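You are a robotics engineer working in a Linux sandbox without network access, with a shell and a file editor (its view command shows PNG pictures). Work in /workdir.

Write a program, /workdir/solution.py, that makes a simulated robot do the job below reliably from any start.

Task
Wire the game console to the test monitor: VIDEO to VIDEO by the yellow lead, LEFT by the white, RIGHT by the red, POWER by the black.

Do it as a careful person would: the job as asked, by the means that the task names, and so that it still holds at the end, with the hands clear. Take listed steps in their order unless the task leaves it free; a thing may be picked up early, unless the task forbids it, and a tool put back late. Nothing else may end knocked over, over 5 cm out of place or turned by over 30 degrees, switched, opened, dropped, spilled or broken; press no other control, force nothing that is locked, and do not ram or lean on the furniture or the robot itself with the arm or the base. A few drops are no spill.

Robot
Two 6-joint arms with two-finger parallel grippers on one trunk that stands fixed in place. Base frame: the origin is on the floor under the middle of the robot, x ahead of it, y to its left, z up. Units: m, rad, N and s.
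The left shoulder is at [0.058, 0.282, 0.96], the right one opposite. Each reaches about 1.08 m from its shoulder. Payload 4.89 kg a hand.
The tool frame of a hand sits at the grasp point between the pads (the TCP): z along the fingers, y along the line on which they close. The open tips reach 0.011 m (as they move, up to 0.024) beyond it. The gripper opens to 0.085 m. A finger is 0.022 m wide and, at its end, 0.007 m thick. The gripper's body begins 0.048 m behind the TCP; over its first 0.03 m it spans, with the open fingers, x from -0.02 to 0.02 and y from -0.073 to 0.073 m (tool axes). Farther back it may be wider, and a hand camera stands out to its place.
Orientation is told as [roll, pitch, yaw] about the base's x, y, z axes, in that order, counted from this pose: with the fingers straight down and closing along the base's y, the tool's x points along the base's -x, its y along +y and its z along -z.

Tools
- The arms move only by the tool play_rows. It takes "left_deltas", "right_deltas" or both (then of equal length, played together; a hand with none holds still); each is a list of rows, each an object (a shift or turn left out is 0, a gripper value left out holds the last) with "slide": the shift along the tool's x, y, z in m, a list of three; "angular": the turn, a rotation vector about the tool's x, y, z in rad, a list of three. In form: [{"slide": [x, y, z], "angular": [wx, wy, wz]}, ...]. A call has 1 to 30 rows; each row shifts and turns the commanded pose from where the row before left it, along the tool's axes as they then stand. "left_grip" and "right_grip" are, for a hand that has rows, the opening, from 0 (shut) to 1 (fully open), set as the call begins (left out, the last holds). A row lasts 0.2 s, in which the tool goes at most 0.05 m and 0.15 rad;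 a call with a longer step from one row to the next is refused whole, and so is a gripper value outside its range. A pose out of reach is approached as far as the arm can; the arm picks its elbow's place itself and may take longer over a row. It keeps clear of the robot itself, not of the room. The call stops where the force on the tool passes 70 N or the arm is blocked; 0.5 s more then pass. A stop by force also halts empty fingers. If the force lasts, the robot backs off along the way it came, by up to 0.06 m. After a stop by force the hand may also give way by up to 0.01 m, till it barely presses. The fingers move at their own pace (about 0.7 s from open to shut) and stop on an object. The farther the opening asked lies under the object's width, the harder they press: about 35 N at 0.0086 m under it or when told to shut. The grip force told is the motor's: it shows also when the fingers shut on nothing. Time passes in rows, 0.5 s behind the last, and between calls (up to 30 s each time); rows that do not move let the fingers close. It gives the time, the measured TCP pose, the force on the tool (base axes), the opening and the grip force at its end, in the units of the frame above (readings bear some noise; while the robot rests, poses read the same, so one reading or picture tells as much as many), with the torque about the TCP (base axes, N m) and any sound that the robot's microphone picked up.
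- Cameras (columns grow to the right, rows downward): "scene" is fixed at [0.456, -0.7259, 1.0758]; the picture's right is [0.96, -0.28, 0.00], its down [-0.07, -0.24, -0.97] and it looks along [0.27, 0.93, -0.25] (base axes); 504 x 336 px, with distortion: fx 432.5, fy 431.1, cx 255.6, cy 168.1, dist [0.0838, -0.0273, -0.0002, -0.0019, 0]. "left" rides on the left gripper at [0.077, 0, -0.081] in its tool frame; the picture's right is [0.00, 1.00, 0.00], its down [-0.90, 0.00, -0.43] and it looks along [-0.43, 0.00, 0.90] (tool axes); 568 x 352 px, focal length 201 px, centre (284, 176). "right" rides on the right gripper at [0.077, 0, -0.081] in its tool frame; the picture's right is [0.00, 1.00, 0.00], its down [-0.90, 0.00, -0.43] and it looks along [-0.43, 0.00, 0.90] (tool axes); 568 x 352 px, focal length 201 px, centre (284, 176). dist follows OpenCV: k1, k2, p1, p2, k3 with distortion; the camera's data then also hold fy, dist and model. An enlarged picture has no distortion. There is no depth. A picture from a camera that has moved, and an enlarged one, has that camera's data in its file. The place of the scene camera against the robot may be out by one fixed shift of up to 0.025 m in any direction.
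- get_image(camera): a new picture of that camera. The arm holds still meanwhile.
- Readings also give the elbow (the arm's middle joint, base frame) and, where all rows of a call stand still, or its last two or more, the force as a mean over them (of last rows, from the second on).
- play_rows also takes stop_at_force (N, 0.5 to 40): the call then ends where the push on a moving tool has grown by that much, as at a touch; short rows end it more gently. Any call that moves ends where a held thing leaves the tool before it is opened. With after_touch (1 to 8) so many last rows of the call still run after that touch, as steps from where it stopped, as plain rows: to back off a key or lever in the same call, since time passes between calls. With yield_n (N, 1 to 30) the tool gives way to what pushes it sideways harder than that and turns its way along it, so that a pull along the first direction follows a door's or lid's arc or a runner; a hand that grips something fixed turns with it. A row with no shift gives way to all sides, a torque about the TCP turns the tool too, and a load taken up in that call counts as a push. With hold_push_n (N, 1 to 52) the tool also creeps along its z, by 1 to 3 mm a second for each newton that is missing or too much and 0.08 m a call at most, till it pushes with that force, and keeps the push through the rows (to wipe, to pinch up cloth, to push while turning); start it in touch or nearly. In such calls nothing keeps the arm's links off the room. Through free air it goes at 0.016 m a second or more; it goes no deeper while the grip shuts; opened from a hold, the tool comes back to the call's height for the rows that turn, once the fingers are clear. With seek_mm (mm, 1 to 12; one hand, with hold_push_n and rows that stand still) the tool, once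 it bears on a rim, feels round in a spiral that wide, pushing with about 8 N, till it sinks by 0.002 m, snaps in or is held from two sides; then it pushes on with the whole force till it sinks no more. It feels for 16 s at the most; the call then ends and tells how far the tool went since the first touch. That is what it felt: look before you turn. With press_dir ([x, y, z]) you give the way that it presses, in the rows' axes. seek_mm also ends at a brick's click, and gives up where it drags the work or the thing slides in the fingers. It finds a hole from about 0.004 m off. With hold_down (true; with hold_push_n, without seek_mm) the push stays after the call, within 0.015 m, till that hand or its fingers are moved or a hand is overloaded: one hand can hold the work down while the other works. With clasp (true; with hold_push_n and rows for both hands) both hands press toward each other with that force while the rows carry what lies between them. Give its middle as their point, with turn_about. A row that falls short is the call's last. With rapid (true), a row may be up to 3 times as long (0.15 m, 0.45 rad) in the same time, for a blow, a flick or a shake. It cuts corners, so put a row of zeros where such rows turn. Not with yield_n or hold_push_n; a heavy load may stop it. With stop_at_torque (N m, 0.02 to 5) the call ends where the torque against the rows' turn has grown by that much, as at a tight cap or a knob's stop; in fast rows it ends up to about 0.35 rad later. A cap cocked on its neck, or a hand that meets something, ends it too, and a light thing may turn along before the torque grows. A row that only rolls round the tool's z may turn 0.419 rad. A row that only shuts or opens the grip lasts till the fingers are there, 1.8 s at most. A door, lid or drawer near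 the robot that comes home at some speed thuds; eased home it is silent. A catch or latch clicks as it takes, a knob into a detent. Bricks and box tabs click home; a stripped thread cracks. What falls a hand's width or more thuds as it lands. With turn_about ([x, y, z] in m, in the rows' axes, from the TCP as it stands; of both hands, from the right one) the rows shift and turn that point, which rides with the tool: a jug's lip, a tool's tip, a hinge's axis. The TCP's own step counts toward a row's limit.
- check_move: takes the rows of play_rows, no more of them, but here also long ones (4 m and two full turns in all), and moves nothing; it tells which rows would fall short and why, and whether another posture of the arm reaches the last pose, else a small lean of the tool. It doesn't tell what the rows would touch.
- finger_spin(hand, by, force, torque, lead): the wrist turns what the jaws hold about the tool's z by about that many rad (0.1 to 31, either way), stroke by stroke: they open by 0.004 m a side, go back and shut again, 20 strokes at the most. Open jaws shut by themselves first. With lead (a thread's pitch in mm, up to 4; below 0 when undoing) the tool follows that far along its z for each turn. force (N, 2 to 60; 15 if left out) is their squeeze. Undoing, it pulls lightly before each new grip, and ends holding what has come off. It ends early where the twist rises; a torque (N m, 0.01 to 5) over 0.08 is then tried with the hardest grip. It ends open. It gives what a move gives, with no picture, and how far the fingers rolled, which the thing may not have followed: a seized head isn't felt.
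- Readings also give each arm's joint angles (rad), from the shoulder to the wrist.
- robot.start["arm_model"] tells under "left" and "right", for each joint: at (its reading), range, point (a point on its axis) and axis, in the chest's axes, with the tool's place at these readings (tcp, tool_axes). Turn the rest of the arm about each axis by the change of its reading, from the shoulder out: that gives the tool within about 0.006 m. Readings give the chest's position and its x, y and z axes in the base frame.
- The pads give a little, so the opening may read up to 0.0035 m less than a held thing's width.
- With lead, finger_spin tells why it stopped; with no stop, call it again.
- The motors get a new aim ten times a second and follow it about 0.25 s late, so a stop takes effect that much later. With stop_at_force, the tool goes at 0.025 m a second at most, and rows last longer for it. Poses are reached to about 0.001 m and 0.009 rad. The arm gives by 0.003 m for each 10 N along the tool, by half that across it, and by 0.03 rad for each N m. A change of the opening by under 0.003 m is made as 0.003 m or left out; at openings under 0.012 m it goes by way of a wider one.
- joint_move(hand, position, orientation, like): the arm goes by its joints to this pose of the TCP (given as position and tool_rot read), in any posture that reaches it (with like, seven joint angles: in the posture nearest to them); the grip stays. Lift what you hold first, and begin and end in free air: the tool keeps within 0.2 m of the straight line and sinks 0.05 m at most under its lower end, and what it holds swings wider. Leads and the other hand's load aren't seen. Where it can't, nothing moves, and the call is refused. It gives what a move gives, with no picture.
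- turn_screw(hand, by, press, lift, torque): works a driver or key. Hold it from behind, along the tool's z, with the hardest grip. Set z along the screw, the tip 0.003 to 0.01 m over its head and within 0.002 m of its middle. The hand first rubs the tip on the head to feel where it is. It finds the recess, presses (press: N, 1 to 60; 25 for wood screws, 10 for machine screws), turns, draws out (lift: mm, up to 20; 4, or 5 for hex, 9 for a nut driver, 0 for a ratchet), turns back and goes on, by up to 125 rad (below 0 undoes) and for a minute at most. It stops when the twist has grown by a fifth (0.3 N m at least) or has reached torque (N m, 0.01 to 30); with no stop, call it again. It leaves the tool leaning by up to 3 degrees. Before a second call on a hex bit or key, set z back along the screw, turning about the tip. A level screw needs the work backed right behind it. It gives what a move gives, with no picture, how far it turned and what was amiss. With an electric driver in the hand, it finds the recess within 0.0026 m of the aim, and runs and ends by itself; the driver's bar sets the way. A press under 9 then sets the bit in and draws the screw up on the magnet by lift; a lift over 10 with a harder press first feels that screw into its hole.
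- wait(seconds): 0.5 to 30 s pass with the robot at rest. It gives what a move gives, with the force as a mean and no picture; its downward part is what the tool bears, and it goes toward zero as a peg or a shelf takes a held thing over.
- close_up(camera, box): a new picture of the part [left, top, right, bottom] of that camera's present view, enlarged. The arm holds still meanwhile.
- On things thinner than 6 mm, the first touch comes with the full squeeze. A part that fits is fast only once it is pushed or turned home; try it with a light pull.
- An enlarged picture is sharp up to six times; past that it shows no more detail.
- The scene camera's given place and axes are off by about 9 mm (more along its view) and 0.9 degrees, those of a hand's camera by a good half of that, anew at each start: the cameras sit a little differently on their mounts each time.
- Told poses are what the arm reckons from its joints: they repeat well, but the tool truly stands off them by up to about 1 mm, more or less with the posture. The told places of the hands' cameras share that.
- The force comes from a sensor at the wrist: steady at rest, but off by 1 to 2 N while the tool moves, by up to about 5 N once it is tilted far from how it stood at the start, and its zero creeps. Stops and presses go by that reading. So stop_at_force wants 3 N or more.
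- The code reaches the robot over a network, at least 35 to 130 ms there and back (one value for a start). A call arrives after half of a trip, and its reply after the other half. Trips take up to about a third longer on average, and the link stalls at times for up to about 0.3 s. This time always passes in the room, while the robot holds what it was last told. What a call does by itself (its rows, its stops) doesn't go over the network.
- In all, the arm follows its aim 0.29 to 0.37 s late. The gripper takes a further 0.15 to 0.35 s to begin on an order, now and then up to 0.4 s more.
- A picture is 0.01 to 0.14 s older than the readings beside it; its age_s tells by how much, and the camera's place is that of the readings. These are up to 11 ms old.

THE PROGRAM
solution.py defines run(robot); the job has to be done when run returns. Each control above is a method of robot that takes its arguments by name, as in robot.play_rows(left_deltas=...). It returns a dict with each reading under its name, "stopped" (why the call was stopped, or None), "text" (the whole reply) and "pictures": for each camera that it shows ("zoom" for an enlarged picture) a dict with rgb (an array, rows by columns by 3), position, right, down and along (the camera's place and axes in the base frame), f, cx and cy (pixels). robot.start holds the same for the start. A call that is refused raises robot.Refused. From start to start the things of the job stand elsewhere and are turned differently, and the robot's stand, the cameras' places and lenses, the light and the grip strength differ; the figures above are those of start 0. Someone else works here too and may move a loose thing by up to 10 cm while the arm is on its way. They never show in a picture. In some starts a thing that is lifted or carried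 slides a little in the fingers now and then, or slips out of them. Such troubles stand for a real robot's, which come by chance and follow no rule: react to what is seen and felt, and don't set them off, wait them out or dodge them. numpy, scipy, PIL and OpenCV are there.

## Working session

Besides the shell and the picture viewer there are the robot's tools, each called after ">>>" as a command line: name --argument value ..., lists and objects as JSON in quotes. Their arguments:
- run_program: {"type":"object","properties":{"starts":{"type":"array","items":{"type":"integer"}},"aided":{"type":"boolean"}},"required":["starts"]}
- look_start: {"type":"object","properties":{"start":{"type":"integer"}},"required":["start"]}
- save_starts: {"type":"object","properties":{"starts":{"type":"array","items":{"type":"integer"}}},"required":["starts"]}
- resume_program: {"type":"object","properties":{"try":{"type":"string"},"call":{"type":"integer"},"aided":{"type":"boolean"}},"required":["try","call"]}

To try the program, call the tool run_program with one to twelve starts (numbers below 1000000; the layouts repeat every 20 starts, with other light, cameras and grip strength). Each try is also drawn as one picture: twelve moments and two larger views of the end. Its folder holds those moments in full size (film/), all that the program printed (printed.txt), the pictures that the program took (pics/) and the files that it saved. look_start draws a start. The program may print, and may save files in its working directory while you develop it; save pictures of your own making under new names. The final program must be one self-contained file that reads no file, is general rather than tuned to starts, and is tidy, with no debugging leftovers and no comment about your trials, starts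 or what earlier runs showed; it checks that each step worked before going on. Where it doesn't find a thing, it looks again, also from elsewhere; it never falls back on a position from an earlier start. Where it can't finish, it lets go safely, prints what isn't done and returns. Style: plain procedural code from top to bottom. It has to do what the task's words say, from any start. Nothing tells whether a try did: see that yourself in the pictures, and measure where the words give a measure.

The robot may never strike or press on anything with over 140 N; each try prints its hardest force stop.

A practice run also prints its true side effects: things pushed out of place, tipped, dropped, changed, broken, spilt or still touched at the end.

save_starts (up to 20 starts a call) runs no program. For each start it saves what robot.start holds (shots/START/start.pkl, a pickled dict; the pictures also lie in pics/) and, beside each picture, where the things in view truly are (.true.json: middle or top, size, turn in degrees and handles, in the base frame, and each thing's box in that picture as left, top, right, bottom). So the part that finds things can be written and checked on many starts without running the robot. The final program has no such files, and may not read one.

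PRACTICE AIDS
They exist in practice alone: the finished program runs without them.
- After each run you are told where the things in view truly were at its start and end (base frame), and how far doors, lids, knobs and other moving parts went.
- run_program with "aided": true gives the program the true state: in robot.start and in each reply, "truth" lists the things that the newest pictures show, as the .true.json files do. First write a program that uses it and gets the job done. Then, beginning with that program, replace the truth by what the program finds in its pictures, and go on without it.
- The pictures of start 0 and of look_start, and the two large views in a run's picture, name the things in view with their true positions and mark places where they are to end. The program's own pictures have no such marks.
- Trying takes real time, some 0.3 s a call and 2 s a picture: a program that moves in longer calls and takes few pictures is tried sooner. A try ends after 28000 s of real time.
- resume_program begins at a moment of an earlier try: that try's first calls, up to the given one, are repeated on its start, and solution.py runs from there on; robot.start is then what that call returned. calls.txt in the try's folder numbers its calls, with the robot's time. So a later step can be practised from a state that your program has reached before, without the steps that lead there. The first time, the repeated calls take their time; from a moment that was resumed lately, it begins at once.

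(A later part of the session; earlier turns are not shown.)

>>> run_program --starts '[201,202,204,207,209,213,216,218,220,225,226,228]'

```text
start 201: the program ran to its end; ended at 541 s after 323 calls; force stops 0; side effects: none; picture: runs/014_start201/film.png
truly, at the start (base frame, m): white lead middle [0.633, 0.294, 0.743]; white plug middle [0.754, 0.274, 0.746], turned -115.0 degrees; white plug middle [0.721, 0.216, 0.746], turned -115.0 degrees; black lead middle [0.633, 0.119, 0.743]; black plug middle [0.749, 0.153, 0.746], turned -89.0 degrees; black plug middle [0.743, 0.086, 0.746], turned -89.0 degrees; red lead middle [0.583, -0.04, 0.743]; red plug middle [0.704, -0.017, 0.746], turned -95.0 degrees; red plug middle [0.693, -0.083, 0.746], turned -95.0 degrees; yellow lead middle [0.59, -0.159, 0.743]; yellow plug middle [0.71, -0.132, 0.746], turned -93.0 degrees; yellow plug middle [0.701, -0.198, 0.746], turned -93.0 degrees; blue arcade button middle [0.647, 0.544, 0.755], turned -90.0 degrees; black arcade button middle [0.71, 0.546, 0.755], turned -90.0 degrees; yellow arcade button middle [0.585, 0.544, 0.755], turned -90.0 degrees; steel thumb nut middle [0.769, 0.566, 0.746], turned -90.0 degrees
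truly, at the end (base frame, m): white lead middle [0.68, 0.049, 0.757]; white plug middle [0.789, 0.138, 0.774], turned -90.0 degrees; white plug middle [0.788, -0.041, 0.774], turned -90.0 degrees; black lead middle [0.687, 0.113, 0.756]; black plug middle [0.787, 0.225, 0.774], turned -89.0 degrees; black plug middle [0.786, 0.003, 0.774], turned -90.0 degrees; red lead middle [0.686, -0.018, 0.757]; red plug middle [0.789, 0.093, 0.774], turned -89.0 degrees; red plug middle [0.789, -0.129, 0.774], turned -90.0 degrees; yellow lead middle [0.695, 0.047, 0.762]; yellow plug middle [0.789, 0.181, 0.774], turned -89.0 degrees; yellow plug middle [0.789, -0.085, 0.774], turned -90.0 degrees; test monitor middle [0.865, -0.085, 0.847], turned -90.0 degrees; contact rubber middle [0.739, -0.404, 0.756], turned -90.0 degrees; blue arcade button middle [0.647, 0.544, 0.755], turned -90.0 degrees; game console middle [0.866, 0.16, 0.772], turned -90.0 degrees
real 1018 cpu 76

start 202: the program ran to its end; ended at 1762 s after 1133 calls; force stops 3, the hardest at 74 N; side effects: none; picture: runs/014_start202/film.png
truly, at the start (base frame, m): white lead middle [0.536, 0.269, 0.743]; white plug middle [0.624, 0.353, 0.746], turned -62.0 degrees; white plug middle [0.65, 0.292, 0.746], turned -62.0 degrees; black lead middle [0.495, 0.148, 0.744]; black plug middle [0.59, 0.222, 0.746], turned -68.0 degrees; black plug middle [0.609, 0.158, 0.746], turned -67.0 degrees; red lead middle [0.501, 0.096, 0.744]; red plug middle [0.623, 0.072, 0.746], turned -116.0 degrees; red plug middle [0.587, 0.017, 0.746], turned -116.0 degrees; yellow lead middle [0.531, -0.124, 0.743]; yellow plug middle [0.654, -0.116, 0.746], turned -101.0 degrees; yellow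 plug middle [0.635, -0.18, 0.746], turned -101.0 degrees; test monitor middle [0.765, -0.035, 0.847], turned -90.0 degrees; black arcade button middle [0.61, 0.596, 0.755], turned -90.0 degrees; blue arcade button middle [0.547, 0.594, 0.755], turned -90.0 degrees; yellow arcade button middle [0.485, 0.594, 0.755], turned -90.0 degrees
truly, at the end (base frame, m): white lead middle [0.552, 0.246, 0.743]; white plug middle [0.624, 0.353, 0.746], turned -50.0 degrees; white plug middle [0.652, 0.292, 0.746], turned -44.0 degrees; black lead middle [0.417, 0.134, 0.742]; black plug middle [0.556, 0.202, 0.746], turned -59.0 degrees; black plug middle [0.486, 0.049, 0.746], turned -103.0 degrees; red lead middle [0.539, -0.101, 0.751]; red plug middle [0.551, 0.01, 0.746], turned -44.0 degrees; red plug middle [0.689, -0.079, 0.774], turned -90.0 degrees; yellow lead middle [0.531, -0.127, 0.743]; yellow plug middle [0.654, -0.116, 0.746], turned -101.0 degrees; yellow plug middle [0.635, -0.18, 0.746], turned -101.0 degrees; test monitor middle [0.766, -0.035, 0.847], turned -90.0 degrees; yellow arcade button middle [0.485, 0.594, 0.755], turned -90.0 degrees; blue arcade button middle [0.547, 0.594, 0.755], turned -90.0 degrees; black arcade button middle [0.61, 0.596, 0.755], turned -90.0 degrees
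Not done: the yellow lead isn't plugged into the console.
Not done: the yellow lead isn't plugged into the monitor.
Not done: the red lead isn't plugged into the console.
Not done: the black lead isn't plugged into the console.
Not done: the black lead isn't plugged into the monitor.
Not done: the white lead isn't plugged into the console.
Not done: the white lead isn't plugged into the monitor.
real 3536 cpu 403

start 204: the program ran to its end; ended at 576 s after 347 calls; force stops 0; side effects: none; picture: runs/014_start204/film.png
truly, at the start (base frame, m): white lead middle [0.527, 0.087, 0.743]; white plug middle [0.631, 0.149, 0.746], turned -74.0 degrees; white plug middle [0.645, 0.085, 0.746], turned -77.0 degrees; black lead middle [0.494, -0.009, 0.743]; black plug middle [0.607, 0.037, 0.746], turned -85.0 degrees; black plug middle [0.606, -0.03, 0.746], turned -84.0 degrees; red lead middle [0.488, -0.171, 0.743]; red plug middle [0.571, -0.08, 0.746], turned -58.0 degrees; red plug middle [0.601, -0.139, 0.746], turned -58.0 degrees; yellow lead middle [0.449, -0.295, 0.743]; yellow plug middle [0.538, -0.211, 0.746], turned -62.0 degrees; yellow plug middle [0.564, -0.272, 0.746], turned -62.0 degrees; test monitor middle [0.765, -0.185, 0.847], turned -90.0 degrees; game console middle [0.76, 0.063, 0.772], turned -89.0 degrees; contact rubber middle [0.639, -0.504, 0.756], turned -90.0 degrees; black arcade button middle [0.61, 0.446, 0.755], turned -90.0 degrees
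truly, at the end (base frame, m): white lead middle [0.581, -0.05, 0.757]; white plug middle [0.689, 0.041, 0.774], turned -90.0 degrees; white plug middle [0.688, -0.141, 0.774], turned -90.0 degrees; black lead middle [0.586, 0.013, 0.757]; black plug middle [0.686, 0.128, 0.774], turned -87.0 degrees; black plug middle [0.686, -0.096, 0.774], turned -92.0 degrees; red lead middle [0.587, -0.116, 0.756]; red plug middle [0.689, -0.003, 0.774], turned -90.0 degrees; red plug middle [0.688, -0.229, 0.774], turned -90.0 degrees; yellow lead middle [0.596, -0.051, 0.761]; yellow plug middle [0.689, 0.085, 0.774], turned -89.0 degrees; yellow plug middle [0.689, -0.185, 0.774], turned -90.0 degrees; test monitor middle [0.765, -0.185, 0.847], turned -90.0 degrees; blue arcade button middle [0.547, 0.444, 0.755], turned -90.0 degrees; black arcade button middle [0.61, 0.446, 0.755], turned -90.0 degrees; yellow arcade button middle [0.485, 0.444, 0.755], turned -90.0 degrees
real 1147 cpu 82

start 207: the program ran to its end; ended at 518 s after 322 calls; force stops 0; side effects: none; picture: runs/014_start207/film.png
truly, at the start (base frame, m): white lead middle [0.55, 0.295, 0.743]; white plug middle [0.672, 0.302, 0.746], turned -102.0 degrees; white plug middle [0.652, 0.238, 0.746], turned -102.0 degrees; black lead middle [0.568, 0.057, 0.743]; black plug middle [0.648, 0.148, 0.746], turned -58.0 degrees; black plug middle [0.678, 0.089, 0.746], turned -57.0 degrees; red lead middle [0.528, 0.034, 0.744]; red plug middle [0.645, -0.021, 0.746], turned -126.0 degrees; red plug middle [0.594, -0.049, 0.746], turned -120.0 degrees; yellow lead middle [0.502, -0.15, 0.743]; yellow plug middle [0.613, -0.096, 0.746], turned -79.0 degrees; yellow plug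 middle [0.619, -0.162, 0.746], turned -79.0 degrees; test monitor middle [0.815, -0.085, 0.847], turned -90.0 degrees; yellow arcade button middle [0.535, 0.544, 0.755], turned -90.0 degrees; blue arcade button middle [0.597, 0.544, 0.755], turned -90.0 degrees; black arcade button middle [0.66, 0.546, 0.755], turned -90.0 degrees
truly, at the end (base frame, m): white lead middle [0.633, 0.056, 0.756]; white plug middle [0.739, 0.154, 0.774], turned -90.0 degrees; white plug middle [0.739, -0.041, 0.774], turned -90.0 degrees; black lead middle [0.64, 0.121, 0.756]; black plug middle [0.737, 0.242, 0.774], turned -90.0 degrees; black plug middle [0.736, 0.003, 0.774], turned -90.0 degrees; red lead middle [0.639, -0.009, 0.757]; red plug middle [0.739, 0.11, 0.774], turned -90.0 degrees; red plug middle [0.738, -0.129, 0.774], turned -90.0 degrees; yellow lead middle [0.65, 0.055, 0.763]; yellow plug middle [0.739, 0.198, 0.774], turned -90.0 degrees; yellow plug middle [0.739, -0.085, 0.774], turned -90.0 degrees; test monitor middle [0.815, -0.085, 0.847], turned -90.0 degrees; contact rubber middle [0.689, -0.404, 0.756], turned -90.0 degrees; blue arcade button middle [0.597, 0.544, 0.755], turned -90.0 degrees; game console middle [0.816, 0.176, 0.772], turned -90.0 degrees
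real 1042 cpu 73

start 209: the program ran to its end; ended at 564 s after 346 calls; force stops 0; side effects: none; picture: runs/014_start209/film.png
truly, at the start (base frame, m): white lead middle [0.532, 0.277, 0.743]; white plug middle [0.645, 0.231, 0.746], turned -127.0 degrees; white plug middle [0.601, 0.182, 0.746], turned -127.0 degrees; black lead middle [0.572, 0.11, 0.743]; black plug middle [0.692, 0.103, 0.746], turned -109.0 degrees; black plug middle [0.665, 0.042, 0.746], turned -109.0 degrees; red lead middle [0.51, -0.041, 0.743]; red plug middle [0.629, -0.011, 0.746], turned -91.0 degrees; red plug middle [0.621, -0.077, 0.746], turned -91.0 degrees; yellow lead middle [0.585, -0.16, 0.743]; yellow plug middle [0.706, -0.14, 0.746], turned -96.0 degrees; yellow plug middle [0.693, -0.205, 0.746], turned -96.0 degrees; test monitor middle [0.815, -0.085, 0.847], turned -90.0 degrees; yellow arcade button middle [0.535, 0.544, 0.755], turned -90.0 degrees; blue arcade button middle [0.597, 0.544, 0.755], turned -90.0 degrees; black arcade button middle [0.66, 0.546, 0.755], turned -90.0 degrees
truly, at the end (base frame, m): white lead middle [0.631, 0.051, 0.757]; white plug middle [0.739, 0.143, 0.774], turned -90.0 degrees; white plug middle [0.738, -0.041, 0.774], turned -90.0 degrees; black lead middle [0.638, 0.117, 0.756]; black plug middle [0.737, 0.231, 0.774], turned -90.0 degrees; black plug middle [0.736, 0.003, 0.774], turned -90.0 degrees; red lead middle [0.638, -0.015, 0.757]; red plug middle [0.739, 0.099, 0.774], turned -90.0 degrees; red plug middle [0.739, -0.129, 0.774], turned -90.0 degrees; yellow lead middle [0.646, 0.05, 0.762]; yellow plug middle [0.739, 0.187, 0.774], turned -90.0 degrees; yellow plug middle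 [0.738, -0.085, 0.774], turned -90.0 degrees; test monitor middle [0.815, -0.085, 0.847], turned -90.0 degrees; contact rubber middle [0.689, -0.404, 0.756], turned -90.0 degrees; blue arcade button middle [0.597, 0.544, 0.755], turned -90.0 degrees; game console middle [0.816, 0.165, 0.772], turned -90.0 degrees
real 1118 cpu 80

start 213: the program ran to its end; ended at 566 s after 327 calls; force stops 0; side effects: none; picture: runs/014_start213/film.png
truly, at the start (base frame, m): white lead middle [0.509, 0.068, 0.744]; white plug middle [0.623, 0.079, 0.746], turned -101.0 degrees; white plug middle [0.621, 0.018, 0.746], turned -103.0 degrees; black lead middle [0.578, 0.035, 0.743]; black plug middle [0.698, 0.005, 0.746], turned -118.0 degrees; black plug middle [0.655, -0.048, 0.746], turned -119.0 degrees; red lead middle [0.574, -0.072, 0.743]; red plug middle [0.693, -0.1, 0.746], turned -118.0 degrees; red plug middle [0.657, -0.155, 0.746], turned -118.0 degrees; yellow lead middle [0.529, -0.324, 0.743]; yellow plug middle [0.63, -0.254, 0.746], turned -71.0 degrees; yellow plug middle [0.646, -0.318, 0.746], turned -71.0 degrees; test monitor middle [0.805, -0.193, 0.847], turned -89.0 degrees; black arcade button middle [0.66, 0.446, 0.755], turned -90.0 degrees; blue arcade button middle [0.597, 0.444, 0.755], turned -90.0 degrees; steel thumb nut middle [0.719, 0.466, 0.746], turned -90.0 degrees
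truly, at the end (base frame, m): white lead middle [0.627, -0.053, 0.757]; white plug middle [0.739, 0.044, 0.774], turned -90.0 degrees; white plug middle [0.728, -0.149, 0.774], turned -90.0 degrees; black lead middle [0.634, 0.014, 0.757]; black plug middle [0.737, 0.132, 0.774], turned -90.0 degrees; black plug middle [0.725, -0.105, 0.774], turned -90.0 degrees; red lead middle [0.635, -0.117, 0.756]; red plug middle [0.739, 0.0, 0.774], turned -90.0 degrees; red plug middle [0.729, -0.237, 0.774], turned -90.0 degrees; yellow lead middle [0.645, -0.052, 0.761]; yellow plug middle [0.739, 0.088, 0.774], turned -90.0 degrees; yellow plug middle [0.729, -0.193, 0.774], turned -89.0 degrees; test monitor middle [0.805, -0.193, 0.847], turned -89.0 degrees; contact rubber middle [0.689, -0.504, 0.756], turned -90.0 degrees; blue arcade button middle [0.597, 0.444, 0.755], turned -90.0 degrees; game console middle [0.816, 0.066, 0.772], turned -90.0 degrees
real 1099 cpu 87

start 216: the program ran to its end; ended at 541 s after 337 calls; force stops 0; side effects: none; picture: runs/014_start216/film.png
truly, at the start (base frame, m): white lead middle [0.61, 0.157, 0.744]; white plug middle [0.698, 0.243, 0.746], turned -62.0 degrees; white plug middle [0.724, 0.183, 0.746], turned -61.0 degrees; black lead middle [0.58, 0.085, 0.743]; black plug middle [0.692, 0.127, 0.747], turned -85.0 degrees; black plug middle [0.694, 0.062, 0.746], turned -85.0 degrees; red lead middle [0.534, -0.002, 0.742]; red plug middle [0.657, -0.008, 0.746], turned -108.0 degrees; red plug middle [0.63, -0.068, 0.746], turned -109.0 degrees; yellow lead middle [0.592, -0.197, 0.743]; yellow plug middle [0.703, -0.146, 0.746], turned -81.0 degrees; yellow plug middle [0.708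, -0.212, 0.746], turned -80.0 degrees; test monitor middle [0.865, -0.135, 0.847], turned -90.0 degrees; yellow arcade button middle [0.585, 0.494, 0.755], turned -90.0 degrees; blue arcade button middle [0.647, 0.494, 0.755], turned -90.0 degrees; contact rubber middle [0.739, -0.454, 0.756], turned -90.0 degrees
truly, at the end (base frame, m): white lead middle [0.681, 0.0, 0.756]; white plug middle [0.789, 0.094, 0.774], turned -90.0 degrees; white plug middle [0.789, -0.091, 0.774], turned -90.0 degrees; black lead middle [0.688, 0.066, 0.756]; black plug middle [0.787, 0.181, 0.773], turned -89.0 degrees; black plug middle [0.787, -0.047, 0.774], turned -90.0 degrees; red lead middle [0.688, -0.065, 0.756]; red plug middle [0.789, 0.049, 0.774], turned -90.0 degrees; red plug middle [0.789, -0.179, 0.774], turned -90.0 degrees; yellow lead middle [0.697, 0.0, 0.762]; yellow plug middle [0.789, 0.138, 0.774], turned -90.0 degrees; yellow plug middle [0.789, -0.135, 0.774], turned -90.0 degrees; test monitor middle [0.865, -0.135, 0.847], turned -90.0 degrees; contact rubber middle [0.739, -0.454, 0.756], turned -90.0 degrees; blue arcade button middle [0.647, 0.494, 0.755], turned -90.0 degrees; game console middle [0.866, 0.116, 0.772], turned -90.0 degrees
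real 1065 cpu 81

start 218: the program ran to its end; ended at 492 s after 296 calls; force stops 0; side effects: none; picture: runs/014_start218/film.png
truly, at the start (base frame, m): white lead middle [0.571, 0.047, 0.744]; white plug middle [0.69, 0.076, 0.746], turned -91.0 degrees; white plug middle [0.683, 0.01, 0.746], turned -91.0 degrees; black lead middle [0.563, -0.001, 0.743]; black plug middle [0.674, 0.044, 0.746], turned -84.0 degrees; black plug middle [0.676, -0.022, 0.746], turned -84.0 degrees; red lead middle [0.512, -0.127, 0.743]; red plug middle [0.634, -0.113, 0.746], turned -99.0 degrees; red plug middle [0.618, -0.178, 0.746], turned -99.0 degrees; yellow lead middle [0.564, -0.242, 0.743]; yellow plug middle [0.685, -0.266, 0.746], turned -116.0 degrees; yellow plug middle [0.65, -0.322, 0.746], turned -116.0 degrees; test monitor middle [0.815, -0.185, 0.847], turned -90.0 degrees; blue arcade button middle [0.597, 0.444, 0.755], turned -90.0 degrees; yellow arcade button middle [0.535, 0.444, 0.755], turned -90.0 degrees; black arcade button middle [0.66, 0.446, 0.755], turned -90.0 degrees
truly, at the end (base frame, m): white lead middle [0.631, -0.055, 0.756]; white plug middle [0.739, 0.036, 0.774], turned -90.0 degrees; white plug middle [0.739, -0.141, 0.774], turned -90.0 degrees; black lead middle [0.636, 0.014, 0.758]; black plug middle [0.737, 0.124, 0.774], turned -90.0 degrees; black plug middle [0.736, -0.097, 0.774], turned -90.0 degrees; red lead middle [0.636, -0.118, 0.757]; red plug middle [0.739, -0.009, 0.774], turned -90.0 degrees; red plug middle [0.739, -0.229, 0.774], turned -90.0 degrees; yellow lead middle [0.644, -0.054, 0.762]; yellow plug middle [0.739, 0.08, 0.774], turned -90.0 degrees; yellow plug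 middle [0.739, -0.185, 0.774], turned -90.0 degrees; test monitor middle [0.815, -0.185, 0.847], turned -90.0 degrees; contact rubber middle [0.689, -0.504, 0.756], turned -90.0 degrees; game console middle [0.816, 0.058, 0.772], turned -90.0 degrees; blue arcade button middle [0.597, 0.444, 0.755], turned -90.0 degrees
real 985 cpu 71

start 220: the program ran to its end; ended at 539 s after 332 calls; force stops 0; side effects: none; picture: runs/014_start220/film.png
truly, at the start (base frame, m): white lead middle [0.666, 0.282, 0.743]; white plug middle [0.779, 0.234, 0.746], turned -128.0 degrees; white plug middle [0.733, 0.186, 0.746], turned -128.0 degrees; black lead middle [0.657, 0.134, 0.743]; black plug middle [0.772, 0.099, 0.746], turned -123.0 degrees; black plug middle [0.731, 0.046, 0.746], turned -123.0 degrees; red lead middle [0.646, 0.033, 0.743]; red plug middle [0.758, -0.016, 0.746], turned -129.0 degrees; red plug middle [0.712, -0.064, 0.746], turned -129.0 degrees; yellow lead middle [0.68, -0.232, 0.743]; yellow plug middle [0.795, -0.189, 0.746], turned -85.0 degrees; yellow plug middle [0.794, -0.256, 0.746], turned -85.0 degrees; contact rubber middle [0.789, -0.454, 0.756], turned -90.0 degrees; test monitor middle [0.905, -0.138, 0.847], turned -90.0 degrees; contact rubber middle [0.789, -0.53, 0.756], turned -90.0 degrees; direction key middle [0.7, -0.56, 0.746], turned -70.0 degrees
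truly, at the end (base frame, m): white lead middle [0.726, -0.001, 0.756]; white plug middle [0.839, 0.086, 0.774], turned -90.0 degrees; white plug middle [0.828, -0.094, 0.774], turned -90.0 degrees; black lead middle [0.732, 0.064, 0.756]; black plug middle [0.837, 0.174, 0.774], turned -90.0 degrees; black plug middle [0.825, -0.05, 0.774], turned -91.0 degrees; red lead middle [0.732, -0.067, 0.757]; red plug middle [0.839, 0.042, 0.774], turned -90.0 degrees; red plug middle [0.828, -0.182, 0.774], turned -90.0 degrees; yellow lead middle [0.74, -0.003, 0.762]; yellow plug middle [0.839, 0.13, 0.774], turned -90.0 degrees; yellow plug middle [0.828, -0.138, 0.774], turned -90.0 degrees; test monitor middle [0.905, -0.138, 0.847], turned -90.0 degrees; contact rubber middle [0.789, -0.454, 0.756], turned -90.0 degrees; blue arcade button middle [0.697, 0.494, 0.755], turned -90.0 degrees; game console middle [0.916, 0.108, 0.772], turned -90.0 degrees
real 1067 cpu 78

start 225: the program ran to its end; ended at 586 s after 376 calls; force stops 0; side effects: none; picture: runs/014_start225/film.png
truly, at the start (base frame, m): white lead middle [0.559, 0.269, 0.743]; white plug middle [0.681, 0.279, 0.746], turned -101.0 degrees; white plug middle [0.663, 0.215, 0.746], turned -101.0 degrees; black lead middle [0.536, 0.126, 0.743]; black plug middle [0.656, 0.133, 0.746], turned -102.0 degrees; black plug middle [0.637, 0.069, 0.746], turned -102.0 degrees; red lead middle [0.538, -0.079, 0.744]; red plug middle [0.654, -0.031, 0.746], turned -80.0 degrees; red plug middle [0.651, -0.094, 0.746], turned -80.0 degrees; yellow lead middle [0.561, -0.164, 0.744]; yellow plug middle [0.675, -0.158, 0.746], turned -106.0 degrees; yellow plug middle [0.67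, -0.221, 0.746], turned -102.0 degrees; test monitor middle [0.815, -0.135, 0.847], turned -90.0 degrees; contact rubber middle [0.689, -0.454, 0.756], turned -90.0 degrees; yellow arcade button middle [0.535, 0.494, 0.755], turned -90.0 degrees; game console middle [0.802, 0.126, 0.772], turned -87.0 degrees
truly, at the end (base frame, m): white lead middle [0.633, 0.008, 0.756]; white plug middle [0.739, 0.107, 0.774], turned -90.0 degrees; white plug middle [0.739, -0.091, 0.774], turned -90.0 degrees; black lead middle [0.64, 0.074, 0.757]; black plug middle [0.737, 0.195, 0.774], turned -89.0 degrees; black plug middle [0.737, -0.047, 0.774], turned -91.0 degrees; red lead middle [0.64, -0.057, 0.756]; red plug middle [0.739, 0.063, 0.774], turned -90.0 degrees; red plug middle [0.738, -0.178, 0.774], turned -91.0 degrees; yellow lead middle [0.651, 0.008, 0.763]; yellow plug middle [0.739, 0.151, 0.774], turned -90.0 degrees; yellow plug middle [0.739, -0.135, 0.774], turned -90.0 degrees; test monitor middle [0.815, -0.135, 0.847], turned -90.0 degrees; contact rubber middle [0.689, -0.454, 0.756], turned -90.0 degrees; blue arcade button middle [0.597, 0.494, 0.755], turned -90.0 degrees; game console middle [0.816, 0.129, 0.772], turned -90.0 degrees
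real 1162 cpu 83

start 226: the program ran to its end; ended at 549 s after 343 calls; force stops 0; side effects: none; picture: runs/014_start226/film.png
truly, at the start (base frame, m): white lead middle [0.517, 0.327, 0.743]; white plug middle [0.637, 0.302, 0.746], turned -117.0 degrees; white plug middle [0.602, 0.246, 0.746], turned -117.0 degrees; black lead middle [0.49, 0.101, 0.743]; black plug middle [0.599, 0.15, 0.746], turned -81.0 degrees; black plug middle [0.603, 0.084, 0.746], turned -81.0 degrees; red lead middle [0.525, -0.027, 0.743]; red plug middle [0.625, 0.04, 0.746], turned -73.0 degrees; red plug middle [0.644, -0.024, 0.746], turned -71.0 degrees; yellow lead middle [0.525, -0.053, 0.745]; yellow plug middle [0.65, -0.081, 0.746], turned -114.0 degrees; yellow plug middle [0.603, -0.133, 0.746], turned -116.0 degrees; test monitor middle [0.765, -0.035, 0.847], turned -90.0 degrees; game console middle [0.757, 0.209, 0.772], turned -92.0 degrees; black arcade button middle [0.61, 0.596, 0.755], turned -90.0 degrees; blue arcade button middle [0.547, 0.594, 0.755], turned -90.0 degrees
truly, at the end (base frame, m): white lead middle [0.58, 0.098, 0.757]; white plug middle [0.689, 0.186, 0.774], turned -90.0 degrees; white plug middle [0.689, 0.009, 0.774], turned -90.0 degrees; black lead middle [0.587, 0.163, 0.756]; black plug middle [0.687, 0.273, 0.774], turned -90.0 degrees; black plug middle [0.686, 0.053, 0.774], turned -90.0 degrees; red lead middle [0.586, 0.031, 0.757]; red plug middle [0.689, 0.141, 0.774], turned -90.0 degrees; red plug middle [0.689, -0.079, 0.774], turned -90.0 degrees; yellow lead middle [0.594, 0.098, 0.762]; yellow plug middle [0.689, 0.229, 0.774], turned -90.0 degrees; yellow plug middle [0.688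, -0.035, 0.774], turned -90.0 degrees; test monitor middle [0.765, -0.035, 0.847], turned -90.0 degrees; contact rubber middle [0.639, -0.354, 0.756], turned -90.0 degrees; blue arcade button middle [0.547, 0.594, 0.755], turned -90.0 degrees; game console middle [0.766, 0.208, 0.772], turned -90.0 degrees
real 1099 cpu 76

start 228: the program ran to its end; ended at 570 s after 350 calls; force stops 0; side effects: none; picture: runs/014_start228/film.png
truly, at the start (base frame, m): white lead middle [0.531, 0.207, 0.743]; white plug middle [0.653, 0.204, 0.746], turned -107.0 degrees; white plug middle [0.629, 0.142, 0.746], turned -107.0 degrees; black lead middle [0.574, 0.09, 0.744]; black plug middle [0.693, 0.069, 0.746], turned -119.0 degrees; black plug middle [0.656, 0.013, 0.746], turned -119.0 degrees; red lead middle [0.448, 0.041, 0.74]; red plug middle [0.569, 0.055, 0.746], turned -99.0 degrees; red plug middle [0.553, -0.01, 0.746], turned -99.0 degrees; yellow lead middle [0.518, -0.113, 0.743]; yellow plug middle [0.637, -0.085, 0.746], turned -92.0 degrees; yellow plug middle [0.629, -0.151, 0.746], turned -92.0 degrees; black arcade button middle [0.66, 0.496, 0.755], turned -90.0 degrees; blue arcade button middle [0.597, 0.494, 0.755], turned -90.0 degrees; yellow arcade button middle [0.535, 0.494, 0.755], turned -90.0 degrees; game console middle [0.815, 0.115, 0.772], turned -90.0 degrees
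truly, at the end (base frame, m): white lead middle [0.631, 0.001, 0.756]; white plug middle [0.739, 0.093, 0.774], turned -90.0 degrees; white plug middle [0.739, -0.091, 0.774], turned -90.0 degrees; black lead middle [0.638, 0.064, 0.756]; black plug middle [0.737, 0.181, 0.774], turned -89.0 degrees; black plug middle [0.737, -0.047, 0.774], turned -90.0 degrees; red lead middle [0.637, -0.065, 0.757]; red plug middle [0.739, 0.049, 0.774], turned -90.0 degrees; red plug middle [0.739, -0.179, 0.774], turned -90.0 degrees; yellow lead middle [0.648, 0.004, 0.763]; yellow plug middle [0.739, 0.137, 0.774], turned -89.0 degrees; yellow plug middle [0.739, -0.135, 0.774], turned -90.0 degrees; test monitor middle [0.815, -0.135, 0.847], turned -90.0 degrees; contact rubber middle [0.689, -0.454, 0.756], turned -90.0 degrees; blue arcade button middle [0.597, 0.494, 0.755], turned -90.0 degrees; game console middle [0.816, 0.115, 0.772], turned -90.0 degrees
real 1117 cpu 86
```

```bash
cd /workdir && mkdir -p keep/dev014 && cp dev/*.py keep/dev014/ && cut -c1-190 runs/014_start202/debug.txt | head -70; grep -c . runs/014_start202/debug.txt; grep "pressed again" runs/014_*/debug.txt | cut -c1-150
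```

```text
seated [ 0.7006  0.2118  0.7756 -0.0036] [ 0.7009  0.2103  0.7756 -0.0035] [0.6946 0.2111 0.7757]
      doubt 0 
survey 0 yC yM rC rM bC bM wC wM lost: [] -> ('red', 'monitor')
   direct right [ 0.5859  0.0172  0.7452 -0.4487  0.0009] [ 0.5006 -0.013   0.7476 -0.9     0.    ]
   close look [ 0.5866  0.0176  0.7444 -0.4617  0.0043] 1.0
   rings True [-0.      0.0022  0.    ]
   held [-0.8444  0.      0.3022 -0.344 ] [-1.0251  0.1797 -2.0255  1.6062] 0.63
   held [-1.0251  0.1797 -2.0255  1.6062] [-0.1992 -0.1648 -2.304   1.9601] 0.59
   held [-0.1992 -0.1648 -2.304   1.9601] [ 0.1606 -0.0214 -2.4435  1.9547] 0.59
   front error [0.0007 0.0002 0.0002]
   push short 0.0029 [-1.3  0.2 -1.9]  True
   push short 0.0024 [-20.2   1.1  -0.2]  False
   push short -0.0045 [-19.9   0.5  -1.6]  False
   push short -0.0045 [-30.2   0.8   0.5]  False
   push short -0.0045 [-40.9  -2.4   2.4]  False
   push short -0.0049 [-53.3  -2.3   3.2]  False
   held [ 0.1606 -0.0214 -2.4435  1.9547] [-0.0079 -0.2034 -4.373  -1.2353] 0.57
   held [-0.0079 -0.2034 -4.373  -1.2353] [-0.1795  0.1023 -4.5559 -1.2976] 0.62
   front error [ 0.0007 -0.      0.0001]
   push short 0.0031 [-1.3  0.6 -3.3]  True
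   push short 0.0008 [-16.2  -0.4  -2.4]  False
   push short -0.003 [-21.1  -0.9  -1.4]  False
   push short -0.0044 [-25.5  -1.4  -1.7]  False
   push short -0.0047 [-37.9  -2.   -0.2]  False
   push short -0.0047 [-51.8  -3.7   3.3]  False
   held [-0.1795  0.1023 -4.5559 -1.2976] [-1.6922  0.0347 -7.2111 -3.0343] 0.6
   held [-1.6922  0.0347 -7.2111 -3.0343] [-2.695   0.2128 -6.1863 -3.6365] 0.67
   held [-2.695   0.2128 -6.1863 -3.6365] [-3.308  -0.0565 -6.0376 -3.8762] 0.67
   front error [-0.0002 -0.0003  0.0001]
   push short 0.0016 [-15.1  -1.1   0.8]  False
   push short -0.0011 [-21.9   0.6   1.6]  False
   push short -0.0021 [-30.1   0.5   1. ]  False
   push short -0.0022 [-43.9  -1.5   3. ]  False
   push short -0.0023 [-56.3  -1.5   4.2]  False
   push short -0.0022 [-66.9  -4.3   5.4]  False
   held [-3.308  -0.0565 -6.0376 -3.8762] [-4.6058  0.2897 -6.7515 -8.5712] 0.61
   held [-4.6058  0.2897 -6.7515 -8.5712] [-5.5884  0.0556 -5.8882 -9.0786] 0.64
   held [-5.5884  0.0556 -5.8882 -9.0786] [-6.3307 -0.2602 -5.6259 -9.1468] 0.64
   front error [-0.0004  0.     -0.0004]
   push short -0.0 [-12.7   1.4  -1.9]  False
   push short -0.0001 [-22.1   0.3  -0.7]  False
   push short -0.0001 [-34.8  -1.8   1.5]  False
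   push short -0.0002 [-47.7  -4.    2.6]  False
   push short -0.0002 [-57.5  -5.2   3.9]  False
   push short -0.0001 [-7.6 -2.7  2.4]  True
   held [-6.3307 -0.2602 -5.6259 -9.1468] [-7.2336 -0.186  -5.2558 -7.7569] 0.61
   held [-7.2336 -0.186  -5.2558 -7.7569] [-7.0859  0.0322 -5.3879 -7.6606] 0.65
   front error [ 0.0004 -0.0002  0.0004]
   push short 0.0012 [-13.1  -0.4  -0.8]  False
   push short 0.0012 [-27.8  -0.1   1.3]  False
   push short 0.0011 [-40.6  -2.    2.8]  False
   push short 0.0011 [-57.1  -4.1   4.3]  False
   push short 0.0011 [-7.5 -2.1  1.5]  True
   push short 0.0011 [-22.5  -4.    3.1]  False
   held [-7.0859  0.0322 -5.3879 -7.6606] [-7.7541  0.0193 -5.1892 -7.1424] 0.65
   held [-7.7541  0.0193 -5.1892 -7.1424] [-8.202   0.3099 -4.7758 -7.1714] 0.66
   held [-8.202   0.3099 -4.7758 -7.1714] [-8.096   0.2781 -4.6484 -7.4538] 0.66
   front error [ 0.0002  0.0004 -0.0001]
   push short 0.0022 [-3.1  3.9  0.6]  True
   push short 0.0022 [-16.1   2.5   1.8]  False
   push short 0.0021 [-37.3  -1.7   4.4]  False
   push short 0.0019 [-52.9  -3.2   6.4]  False
   push short 0.0022 [-7.  -2.3  2.2]  True
   push short 0.0021 [-24.1  -3.    4.2]  False
   held [-8.096   0.2781 -4.6484 -7.4538] [-8.0536 -0.0071 -4.7231 -7.5656] 0.66
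   held [-8.0536 -0.0071 -4.7231 -7.5656] [-7.799   0.1176 -5.069  -7.5777] 0.66
   held [-7.799   0.1176 -5.069  -7.5777] [-9.1089 -0.1964 -3.9113 -9.491 ] 0.67
   front error [-0.0005 -0.0002 -0.0005]
   push short 0.0085 [-2.1  1.3 -0.5]  True
   held [-9.1089 -0.1964 -3.9113 -9.491 ] [-9.3247 -0.2021 -3.7541 -7.2017] 0.68
486
runs/014_start201/debug.txt:   pressed again 0.005639011557415995 [-0.8  0.8  0. ] 
runs/014_start204/debug.txt:   pressed again 0.009205978609058777 [0.  0.3 0.8] 
runs/014_start207/debug.txt:   pressed again 4.252909146409203e-05 [-1.6  0.3  0.4] 
runs/014_start209/debug.txt:   pressed again 0.00666601376151341 [-0.2  0.2  0.4] 
runs/014_start213/debug.txt:   pressed again 0.005482427474524031 [ 0.9  0.3 -1. ] 
runs/014_start216/debug.txt:   pressed again 0.00756984919687665 [ 1.2  1.1 -0.1] 
runs/014_start218/debug.txt:   pressed again 0.0003236408999212073 [-1.3 -0.4  1.5] 
runs/014_start220/debug.txt:   pressed again 0.0012482108106018819 [-3.3  0.2  2.1] 
runs/014_start225/debug.txt:   pressed again 0.002759119038768351 [ 2.4 -0.3  0.7] 
runs/014_start226/debug.txt:   pressed again 0.000755885224069426 [ 0.7  1.7 -1.1] 
runs/014_start228/debug.txt:   pressed again 0.008754935521373585 [ 1.7  3.6 -1.1] 
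```

View /workdir/runs/014_start202/film.png

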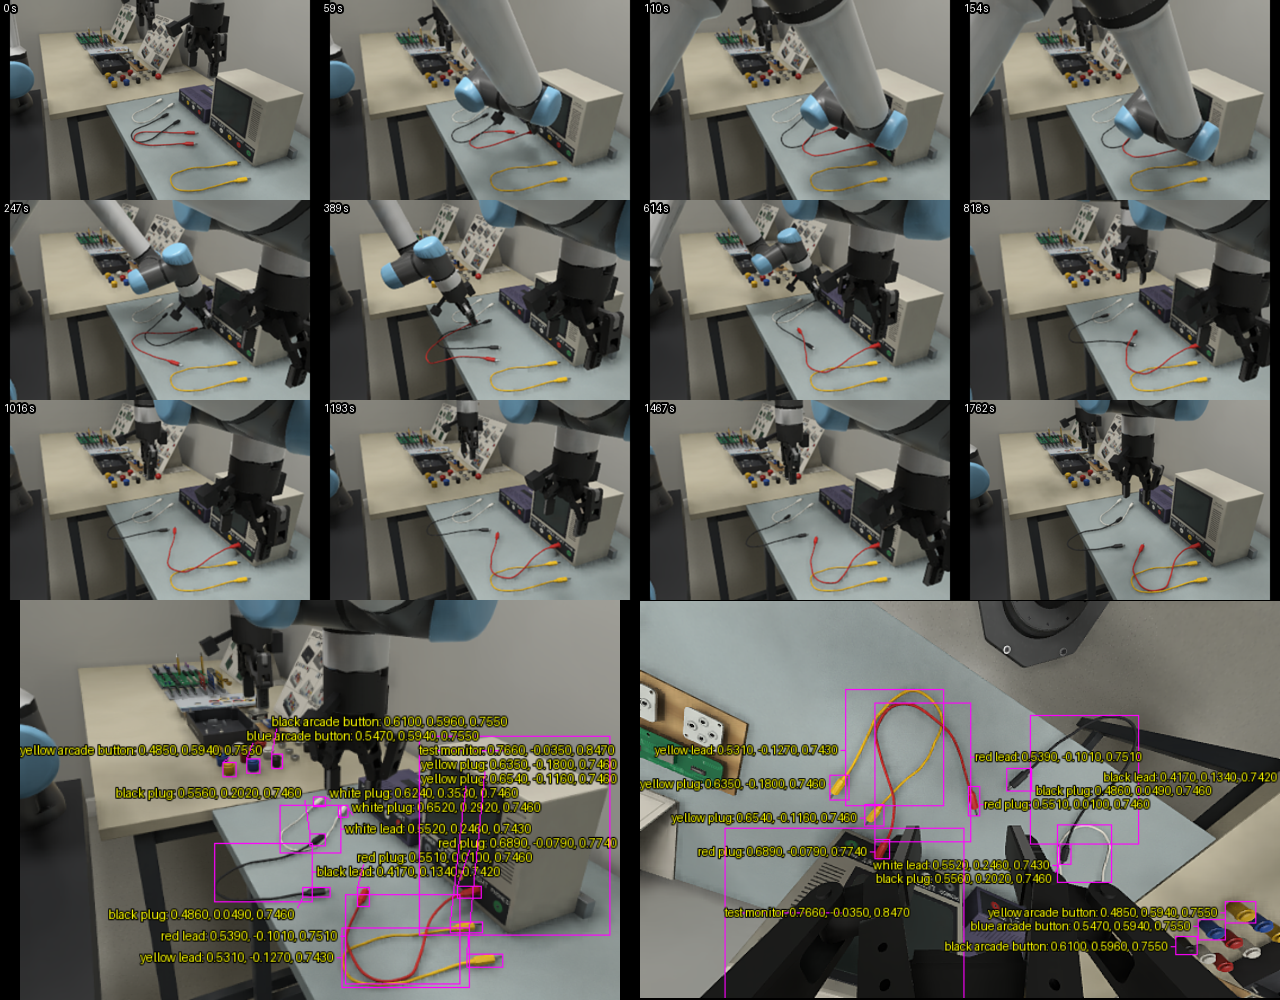

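```bash
cd /workdir && grep -n "survey\|rings\|seated\|snap\|pull \|caught\|snag" runs/014_start202/debug.txt | cut -c1-130 | head -90; sed -n 40,62p runs/014_start202/calls.log | cut -c1-330
```

```text
1:seated [ 0.7006  0.2118  0.7756 -0.0036] [ 0.7009  0.2103  0.7756 -0.0035] [0.6946 0.2111 0.7757]
3:survey 0 yC yM rC rM bC bM wC wM lost: [] -> ('red', 'monitor')
6:   rings True [-0.      0.0022  0.    ]
81:survey 0 yC yM rC rM bC bM wC wM lost: [] -> ('black', 'monitor')
84:   rings True [-0.     -0.0029  0.    ]
100:survey 0 yC yM rC rM bC bM wC wM lost: [] -> ('red', 'console')
103:   rings True [ 0.0006 -0.0017  0.    ]
143:survey 0 yC yM rC rM bC bM wC wM lost: [] -> ('black', 'monitor')
147:survey 0 yC yM rC rM bC bM wC wM lost: [] -> ('red', 'monitor')
150:   rings True [0.0006 0.0013 0.    ]
155:   push short 0.0001 [-13.    1.3   1.6]  heard: snap False
156:      doubt -0.04  heard: snap
157:survey 1 yC yM rC bC bM wC wM lost: [] -> ('black', 'monitor')
158:   pull left [0.4642 0.0499 0.7421] [0.4642 0.0799 0.7421] -0.41 -0.41
161:survey 1 yC yM rC bC bM wC wM lost: [] -> ('black', 'console')
165:survey 1 yC yM rC bC bM wC wM lost: [] -> ('black', 'monitor')
169:survey 1 yC yM rC bC bM wC wM lost: [] -> ('black', 'console')
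172:   rings True [ 0.0001 -0.0026  0.    ]
211:survey 1 yC yM rC bC bM wC wM lost: [] -> ('red', 'console')
215:survey 1 yC yM rC bC bM wC wM lost: [] -> ('black', 'console')
216:   pull left [0.4421 0.2433 0.7421] [0.4306 0.2156 0.7421] 0.34 0.34
219:survey 1 yC yM rC bC bM wC wM lost: [] -> ('black', 'monitor')
223:survey 1 yC yM rC bC bM wC wM lost: [] -> ('black', 'console')
226:   rings True [-0.0008 -0.0029  0.    ]
234:survey 1 yC yM rC bC bM wC wM lost: [] -> ('red', 'console')
235:   pull left [0.5192 0.0842 0.7421] [0.5404 0.0629 0.7421] 1.23 0.73
238:survey 1 yC yM rC bC bM? wC wM lost: [] -> ('red', 'console')
242:survey 1 yC yM rC bC bM? wC wM lost: [] -> ('black', 'console')
245:   rings True [-0.0007 -0.0011  0.    ]
281:survey 1 yC yM rC bC bM? wC wM lost: [] -> ('red', 'console')
285:survey 1 yC yM rC bC bM? wC wM lost: [] -> ('black', 'console')
286:   pull left [0.4784 0.0859 0.7421] [0.4669 0.1136 0.7421] -0.61 -0.11
289:survey 1 yC yM rC bC bM wC wM lost: [] -> ('black', 'monitor')
290:   pull left [0.4803 0.1113 0.7421] [0.4917 0.139  0.7421] -0.16 -0.16
293:survey 1 yC yM rC bC bM wC wM lost: [] -> ('black', 'monitor')
297:survey 1 yC yM rC bC bM wC wM lost: [] -> ('red', 'console')
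298:   pull left [0.5531 0.0627 0.7421] [0.5416 0.035  0.7421] 0.9 0.9
301:survey 1 yC yM rC bC bM wC wM lost: [] -> ('red', 'console')
305:survey 1 yC yM rC bC bM wC wM lost: [] -> ('black', 'console')
308:   rings True [-0.0005 -0.0026  0.    ]
339:survey 1 yC yM rC bC bM wC wM lost: [] -> ('red', 'console')
343:survey 1 yC yM rC bC bM wC wM lost: [] -> ('black', 'console')
346:   rings True [-0.0009 -0.0028  0.    ]
381:survey 1 yC yM rC bC bM wC wM lost: [] -> ('black', 'monitor')
384:   rings True [ 0.0003 -0.003   0.    ]
407:survey 1 yC yM rC bC bM wC wM lost: [] -> ('red', 'console')
408:   pull left [0.5498 0.0439 0.7421] [0.5286 0.0227 0.7421] 0.9 0.9
411:survey 1 yC yM rC bC bM wC wM lost: [] -> ('red', 'console')
415:survey 1 yC yM rC bC bM wC wM lost: [] -> ('red', 'console')
419:survey 1 yC yM rC bC bM wC wM lost: [] -> ('black', 'monitor')
420:   pull left [0.435  0.0544 0.7421] [0.4845 0.1039 0.7421] -0.12 -0.12
423:survey 1 yC yM rC bC bM wC wM lost: [] -> ('black', 'console')
424:   pull left [0.4595 0.2009 0.7421] [0.509  0.1514 0.7421] 0.35 0.35
427:survey 1 yC yM rC bC? bM wC wM lost: [] -> ('black', 'monitor')
431:survey 1 yC yM rC bC? bM wC wM lost: [] -> ('black', 'monitor')
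435:survey 1 yC yM rC bC? bM wC wM lost: [] -> ('red', 'console')
436:   pull right [ 0.5131 -0.0044  0.7421] [ 0.4919 -0.0256  0.7421] 0.9 0.9
439:survey 1 yC yM rC bC? bM wC wM lost: [] -> ('black', 'monitor')
440:   pull left [0.4909 0.0846 0.7421] [0.5186 0.0961 0.7421] 0.14 0.14
443:survey 1 yC yM rC bC? bM wC wM lost: [] -> ('black', 'monitor')
446:   rings True [-0.0004 -0.0021  0.    ]
464:survey 1 yC yM rC? bC? bM wC wM lost: [] -> ('black', 'monitor')
468:survey 1 yC yM rC bC? bM wC wM lost: [] -> ('red', 'console')
472:survey 1 yC yM rC bC? bM wC wM lost: [] -> ('red', 'console')
476:survey 1 yC yM rC bC? bM wC wM lost: [] -> ('red', 'console')
477:   pull right [ 0.5061 -0.0183  0.7421] [ 0.4947 -0.046   0.7421] 1.03 0.53
40 t=47.8 v=25 play_rows move_both<reach_in<take_plug<see_to {'right_deltas': 7, 'right_grip': 0.259, 'left_deltas': 7} | left [0.5008, 0.4175, 0.9614] [0.002, -0.002, 0.0] F[-0.2, -0.5, 0.1] o0.0853 | right [0.5613, 0.0286, 0.8009] [0.0, -0.447, -0.443] F[0.5, -0.4, 0.0] o0.0221 
41 t=None v=25 close_up look_at<take_plug<see_to {}
42 t=49.3 v=26 play_rows take_plug<see_to {'right_deltas': 2} | right [0.5793, 0.021, 0.7632] [0.0, -0.447, -0.464] F[0.3, 0.3, -0.7] o0.0221 
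43 t=50.9 v=26 play_rows take_plug<see_to {'stop_at_force': 6, 'right_deltas': 4} | right [0.5875, 0.0173, 0.7474] [0.002, -0.456, -0.464] F[0.1, 0.6, 0.3] o0.0221 
44 t=52.6 v=26 play_rows set_opening<take_plug<see_to {'right_deltas': 3, 'right_grip': 0.0} | right [0.5874, 0.0173, 0.7473] [0.002, -0.456, -0.464] F[0.5, 1.1, 0.2] o0.012 
45 t=59.1 v=26 play_rows draw_along<plug_in<see_to {'stop_at_force': 5, 'right_deltas': 7} | right [0.6323, -0.041, 0.8194] [-0.002, -0.457, -0.002] F[-0.1, 1.6, -0.5] o0.012 
46 t=None v=26 close_up look_at<plug_in<see_to {}
47 t=None v=27 close_up look_at<plug_in<see_to {}
48 t=61.6 v=28 play_rows plug_in<see_to {'right_deltas': 6} | right [0.6664, -0.0788, 0.777] [0.003, -0.419, -0.003] F[0.0, -0.3, -0.2] o0.012 
49 t=None v=28 close_up look_at<plug_in<see_to {}
50 t=63.3 v=29 play_rows plug_in<see_to {'right_deltas': 3} | right [0.6666, -0.0789, 0.7782] [-0.005, -0.417, 0.0] F[-0.2, 1.0, -1.1] o0.012 
51 t=None v=29 close_up look_at<plug_in<see_to {}
52 t=68.0 v=30 play_rows slide<push_home<plug_in<see_to {'stop_at_force': 18, 'right_deltas': 16} | right [0.6831, -0.0782, 0.777] [-0.002, -0.41, 0.002] F[-1.3, 0.2, -1.9] o0.012 stopped in row 16 (right hand): the force on the tool changed by as much as was asked; the
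53 t=69.7 v=30 play_rows slide<push_home<plug_in<see_to {'stop_at_force': 22.5, 'right_deltas': 5} | right [0.6836, -0.0781, 0.7772] [-0.005, -0.396, -0.002] F[-20.2, 1.1, -0.2] o0.012 
54 t=71.4 v=30 play_rows slide<push_home<plug_in<see_to {'stop_at_force': 22.5, 'right_deltas': 5} | right [0.6905, -0.0784, 0.776] [-0.007, -0.396, 0.0] F[-19.9, 0.5, -1.6] o0.012 
55 t=72.7 v=30 play_rows slide<push_home<plug_in<see_to {'stop_at_force': 22.5, 'right_deltas': 3} | right [0.6904, -0.0784, 0.7761] [-0.007, -0.389, 0.001] F[-30.2, 0.8, 0.5] o0.012 
56 t=74.0 v=30 play_rows slide<push_home<plug_in<see_to {'stop_at_force': 22.5, 'right_deltas': 3} | right [0.6905, -0.0783, 0.7761] [-0.007, -0.382, 0.0] F[-40.9, -2.4, 2.4] o0.012 
57 t=75.3 v=30 play_rows slide<push_home<plug_in<see_to {'stop_at_force': 22.5, 'right_deltas': 3} | right [0.6908, -0.0777, 0.7765] [-0.009, -0.375, 0.001] F[-53.3, -2.3, 3.2] o0.012 
58 t=77.8 v=30 play_rows slide<plug_in<see_to {'right_deltas': 9} | right [0.6661, -0.0807, 0.7785] [-0.002, -0.416, -0.003] F[0.4, -0.3, -0.8] o0.012 
59 t=None v=30 close_up look_at<plug_in<see_to {}
60 t=79.5 v=31 play_rows plug_in<see_to {'right_deltas': 3} | right [0.6668, -0.0792, 0.7803] [0.0, -0.471, -0.004] F[0.4, 0.4, -0.8] o0.012 
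61 t=None v=31 close_up look_at<plug_in<see_to {}
62 t=84.0 v=32 play_rows slide<push_home<plug_in<see_to {'stop_at_force': 18, 'right_deltas': 16} | right [0.683, -0.0786, 0.7784] [-0.005, -0.461, 0.002] F[-1.3, 0.6, -3.3] o0.012 stopped in row 16 (right hand): the force on the tool changed by as much as was asked; the
```

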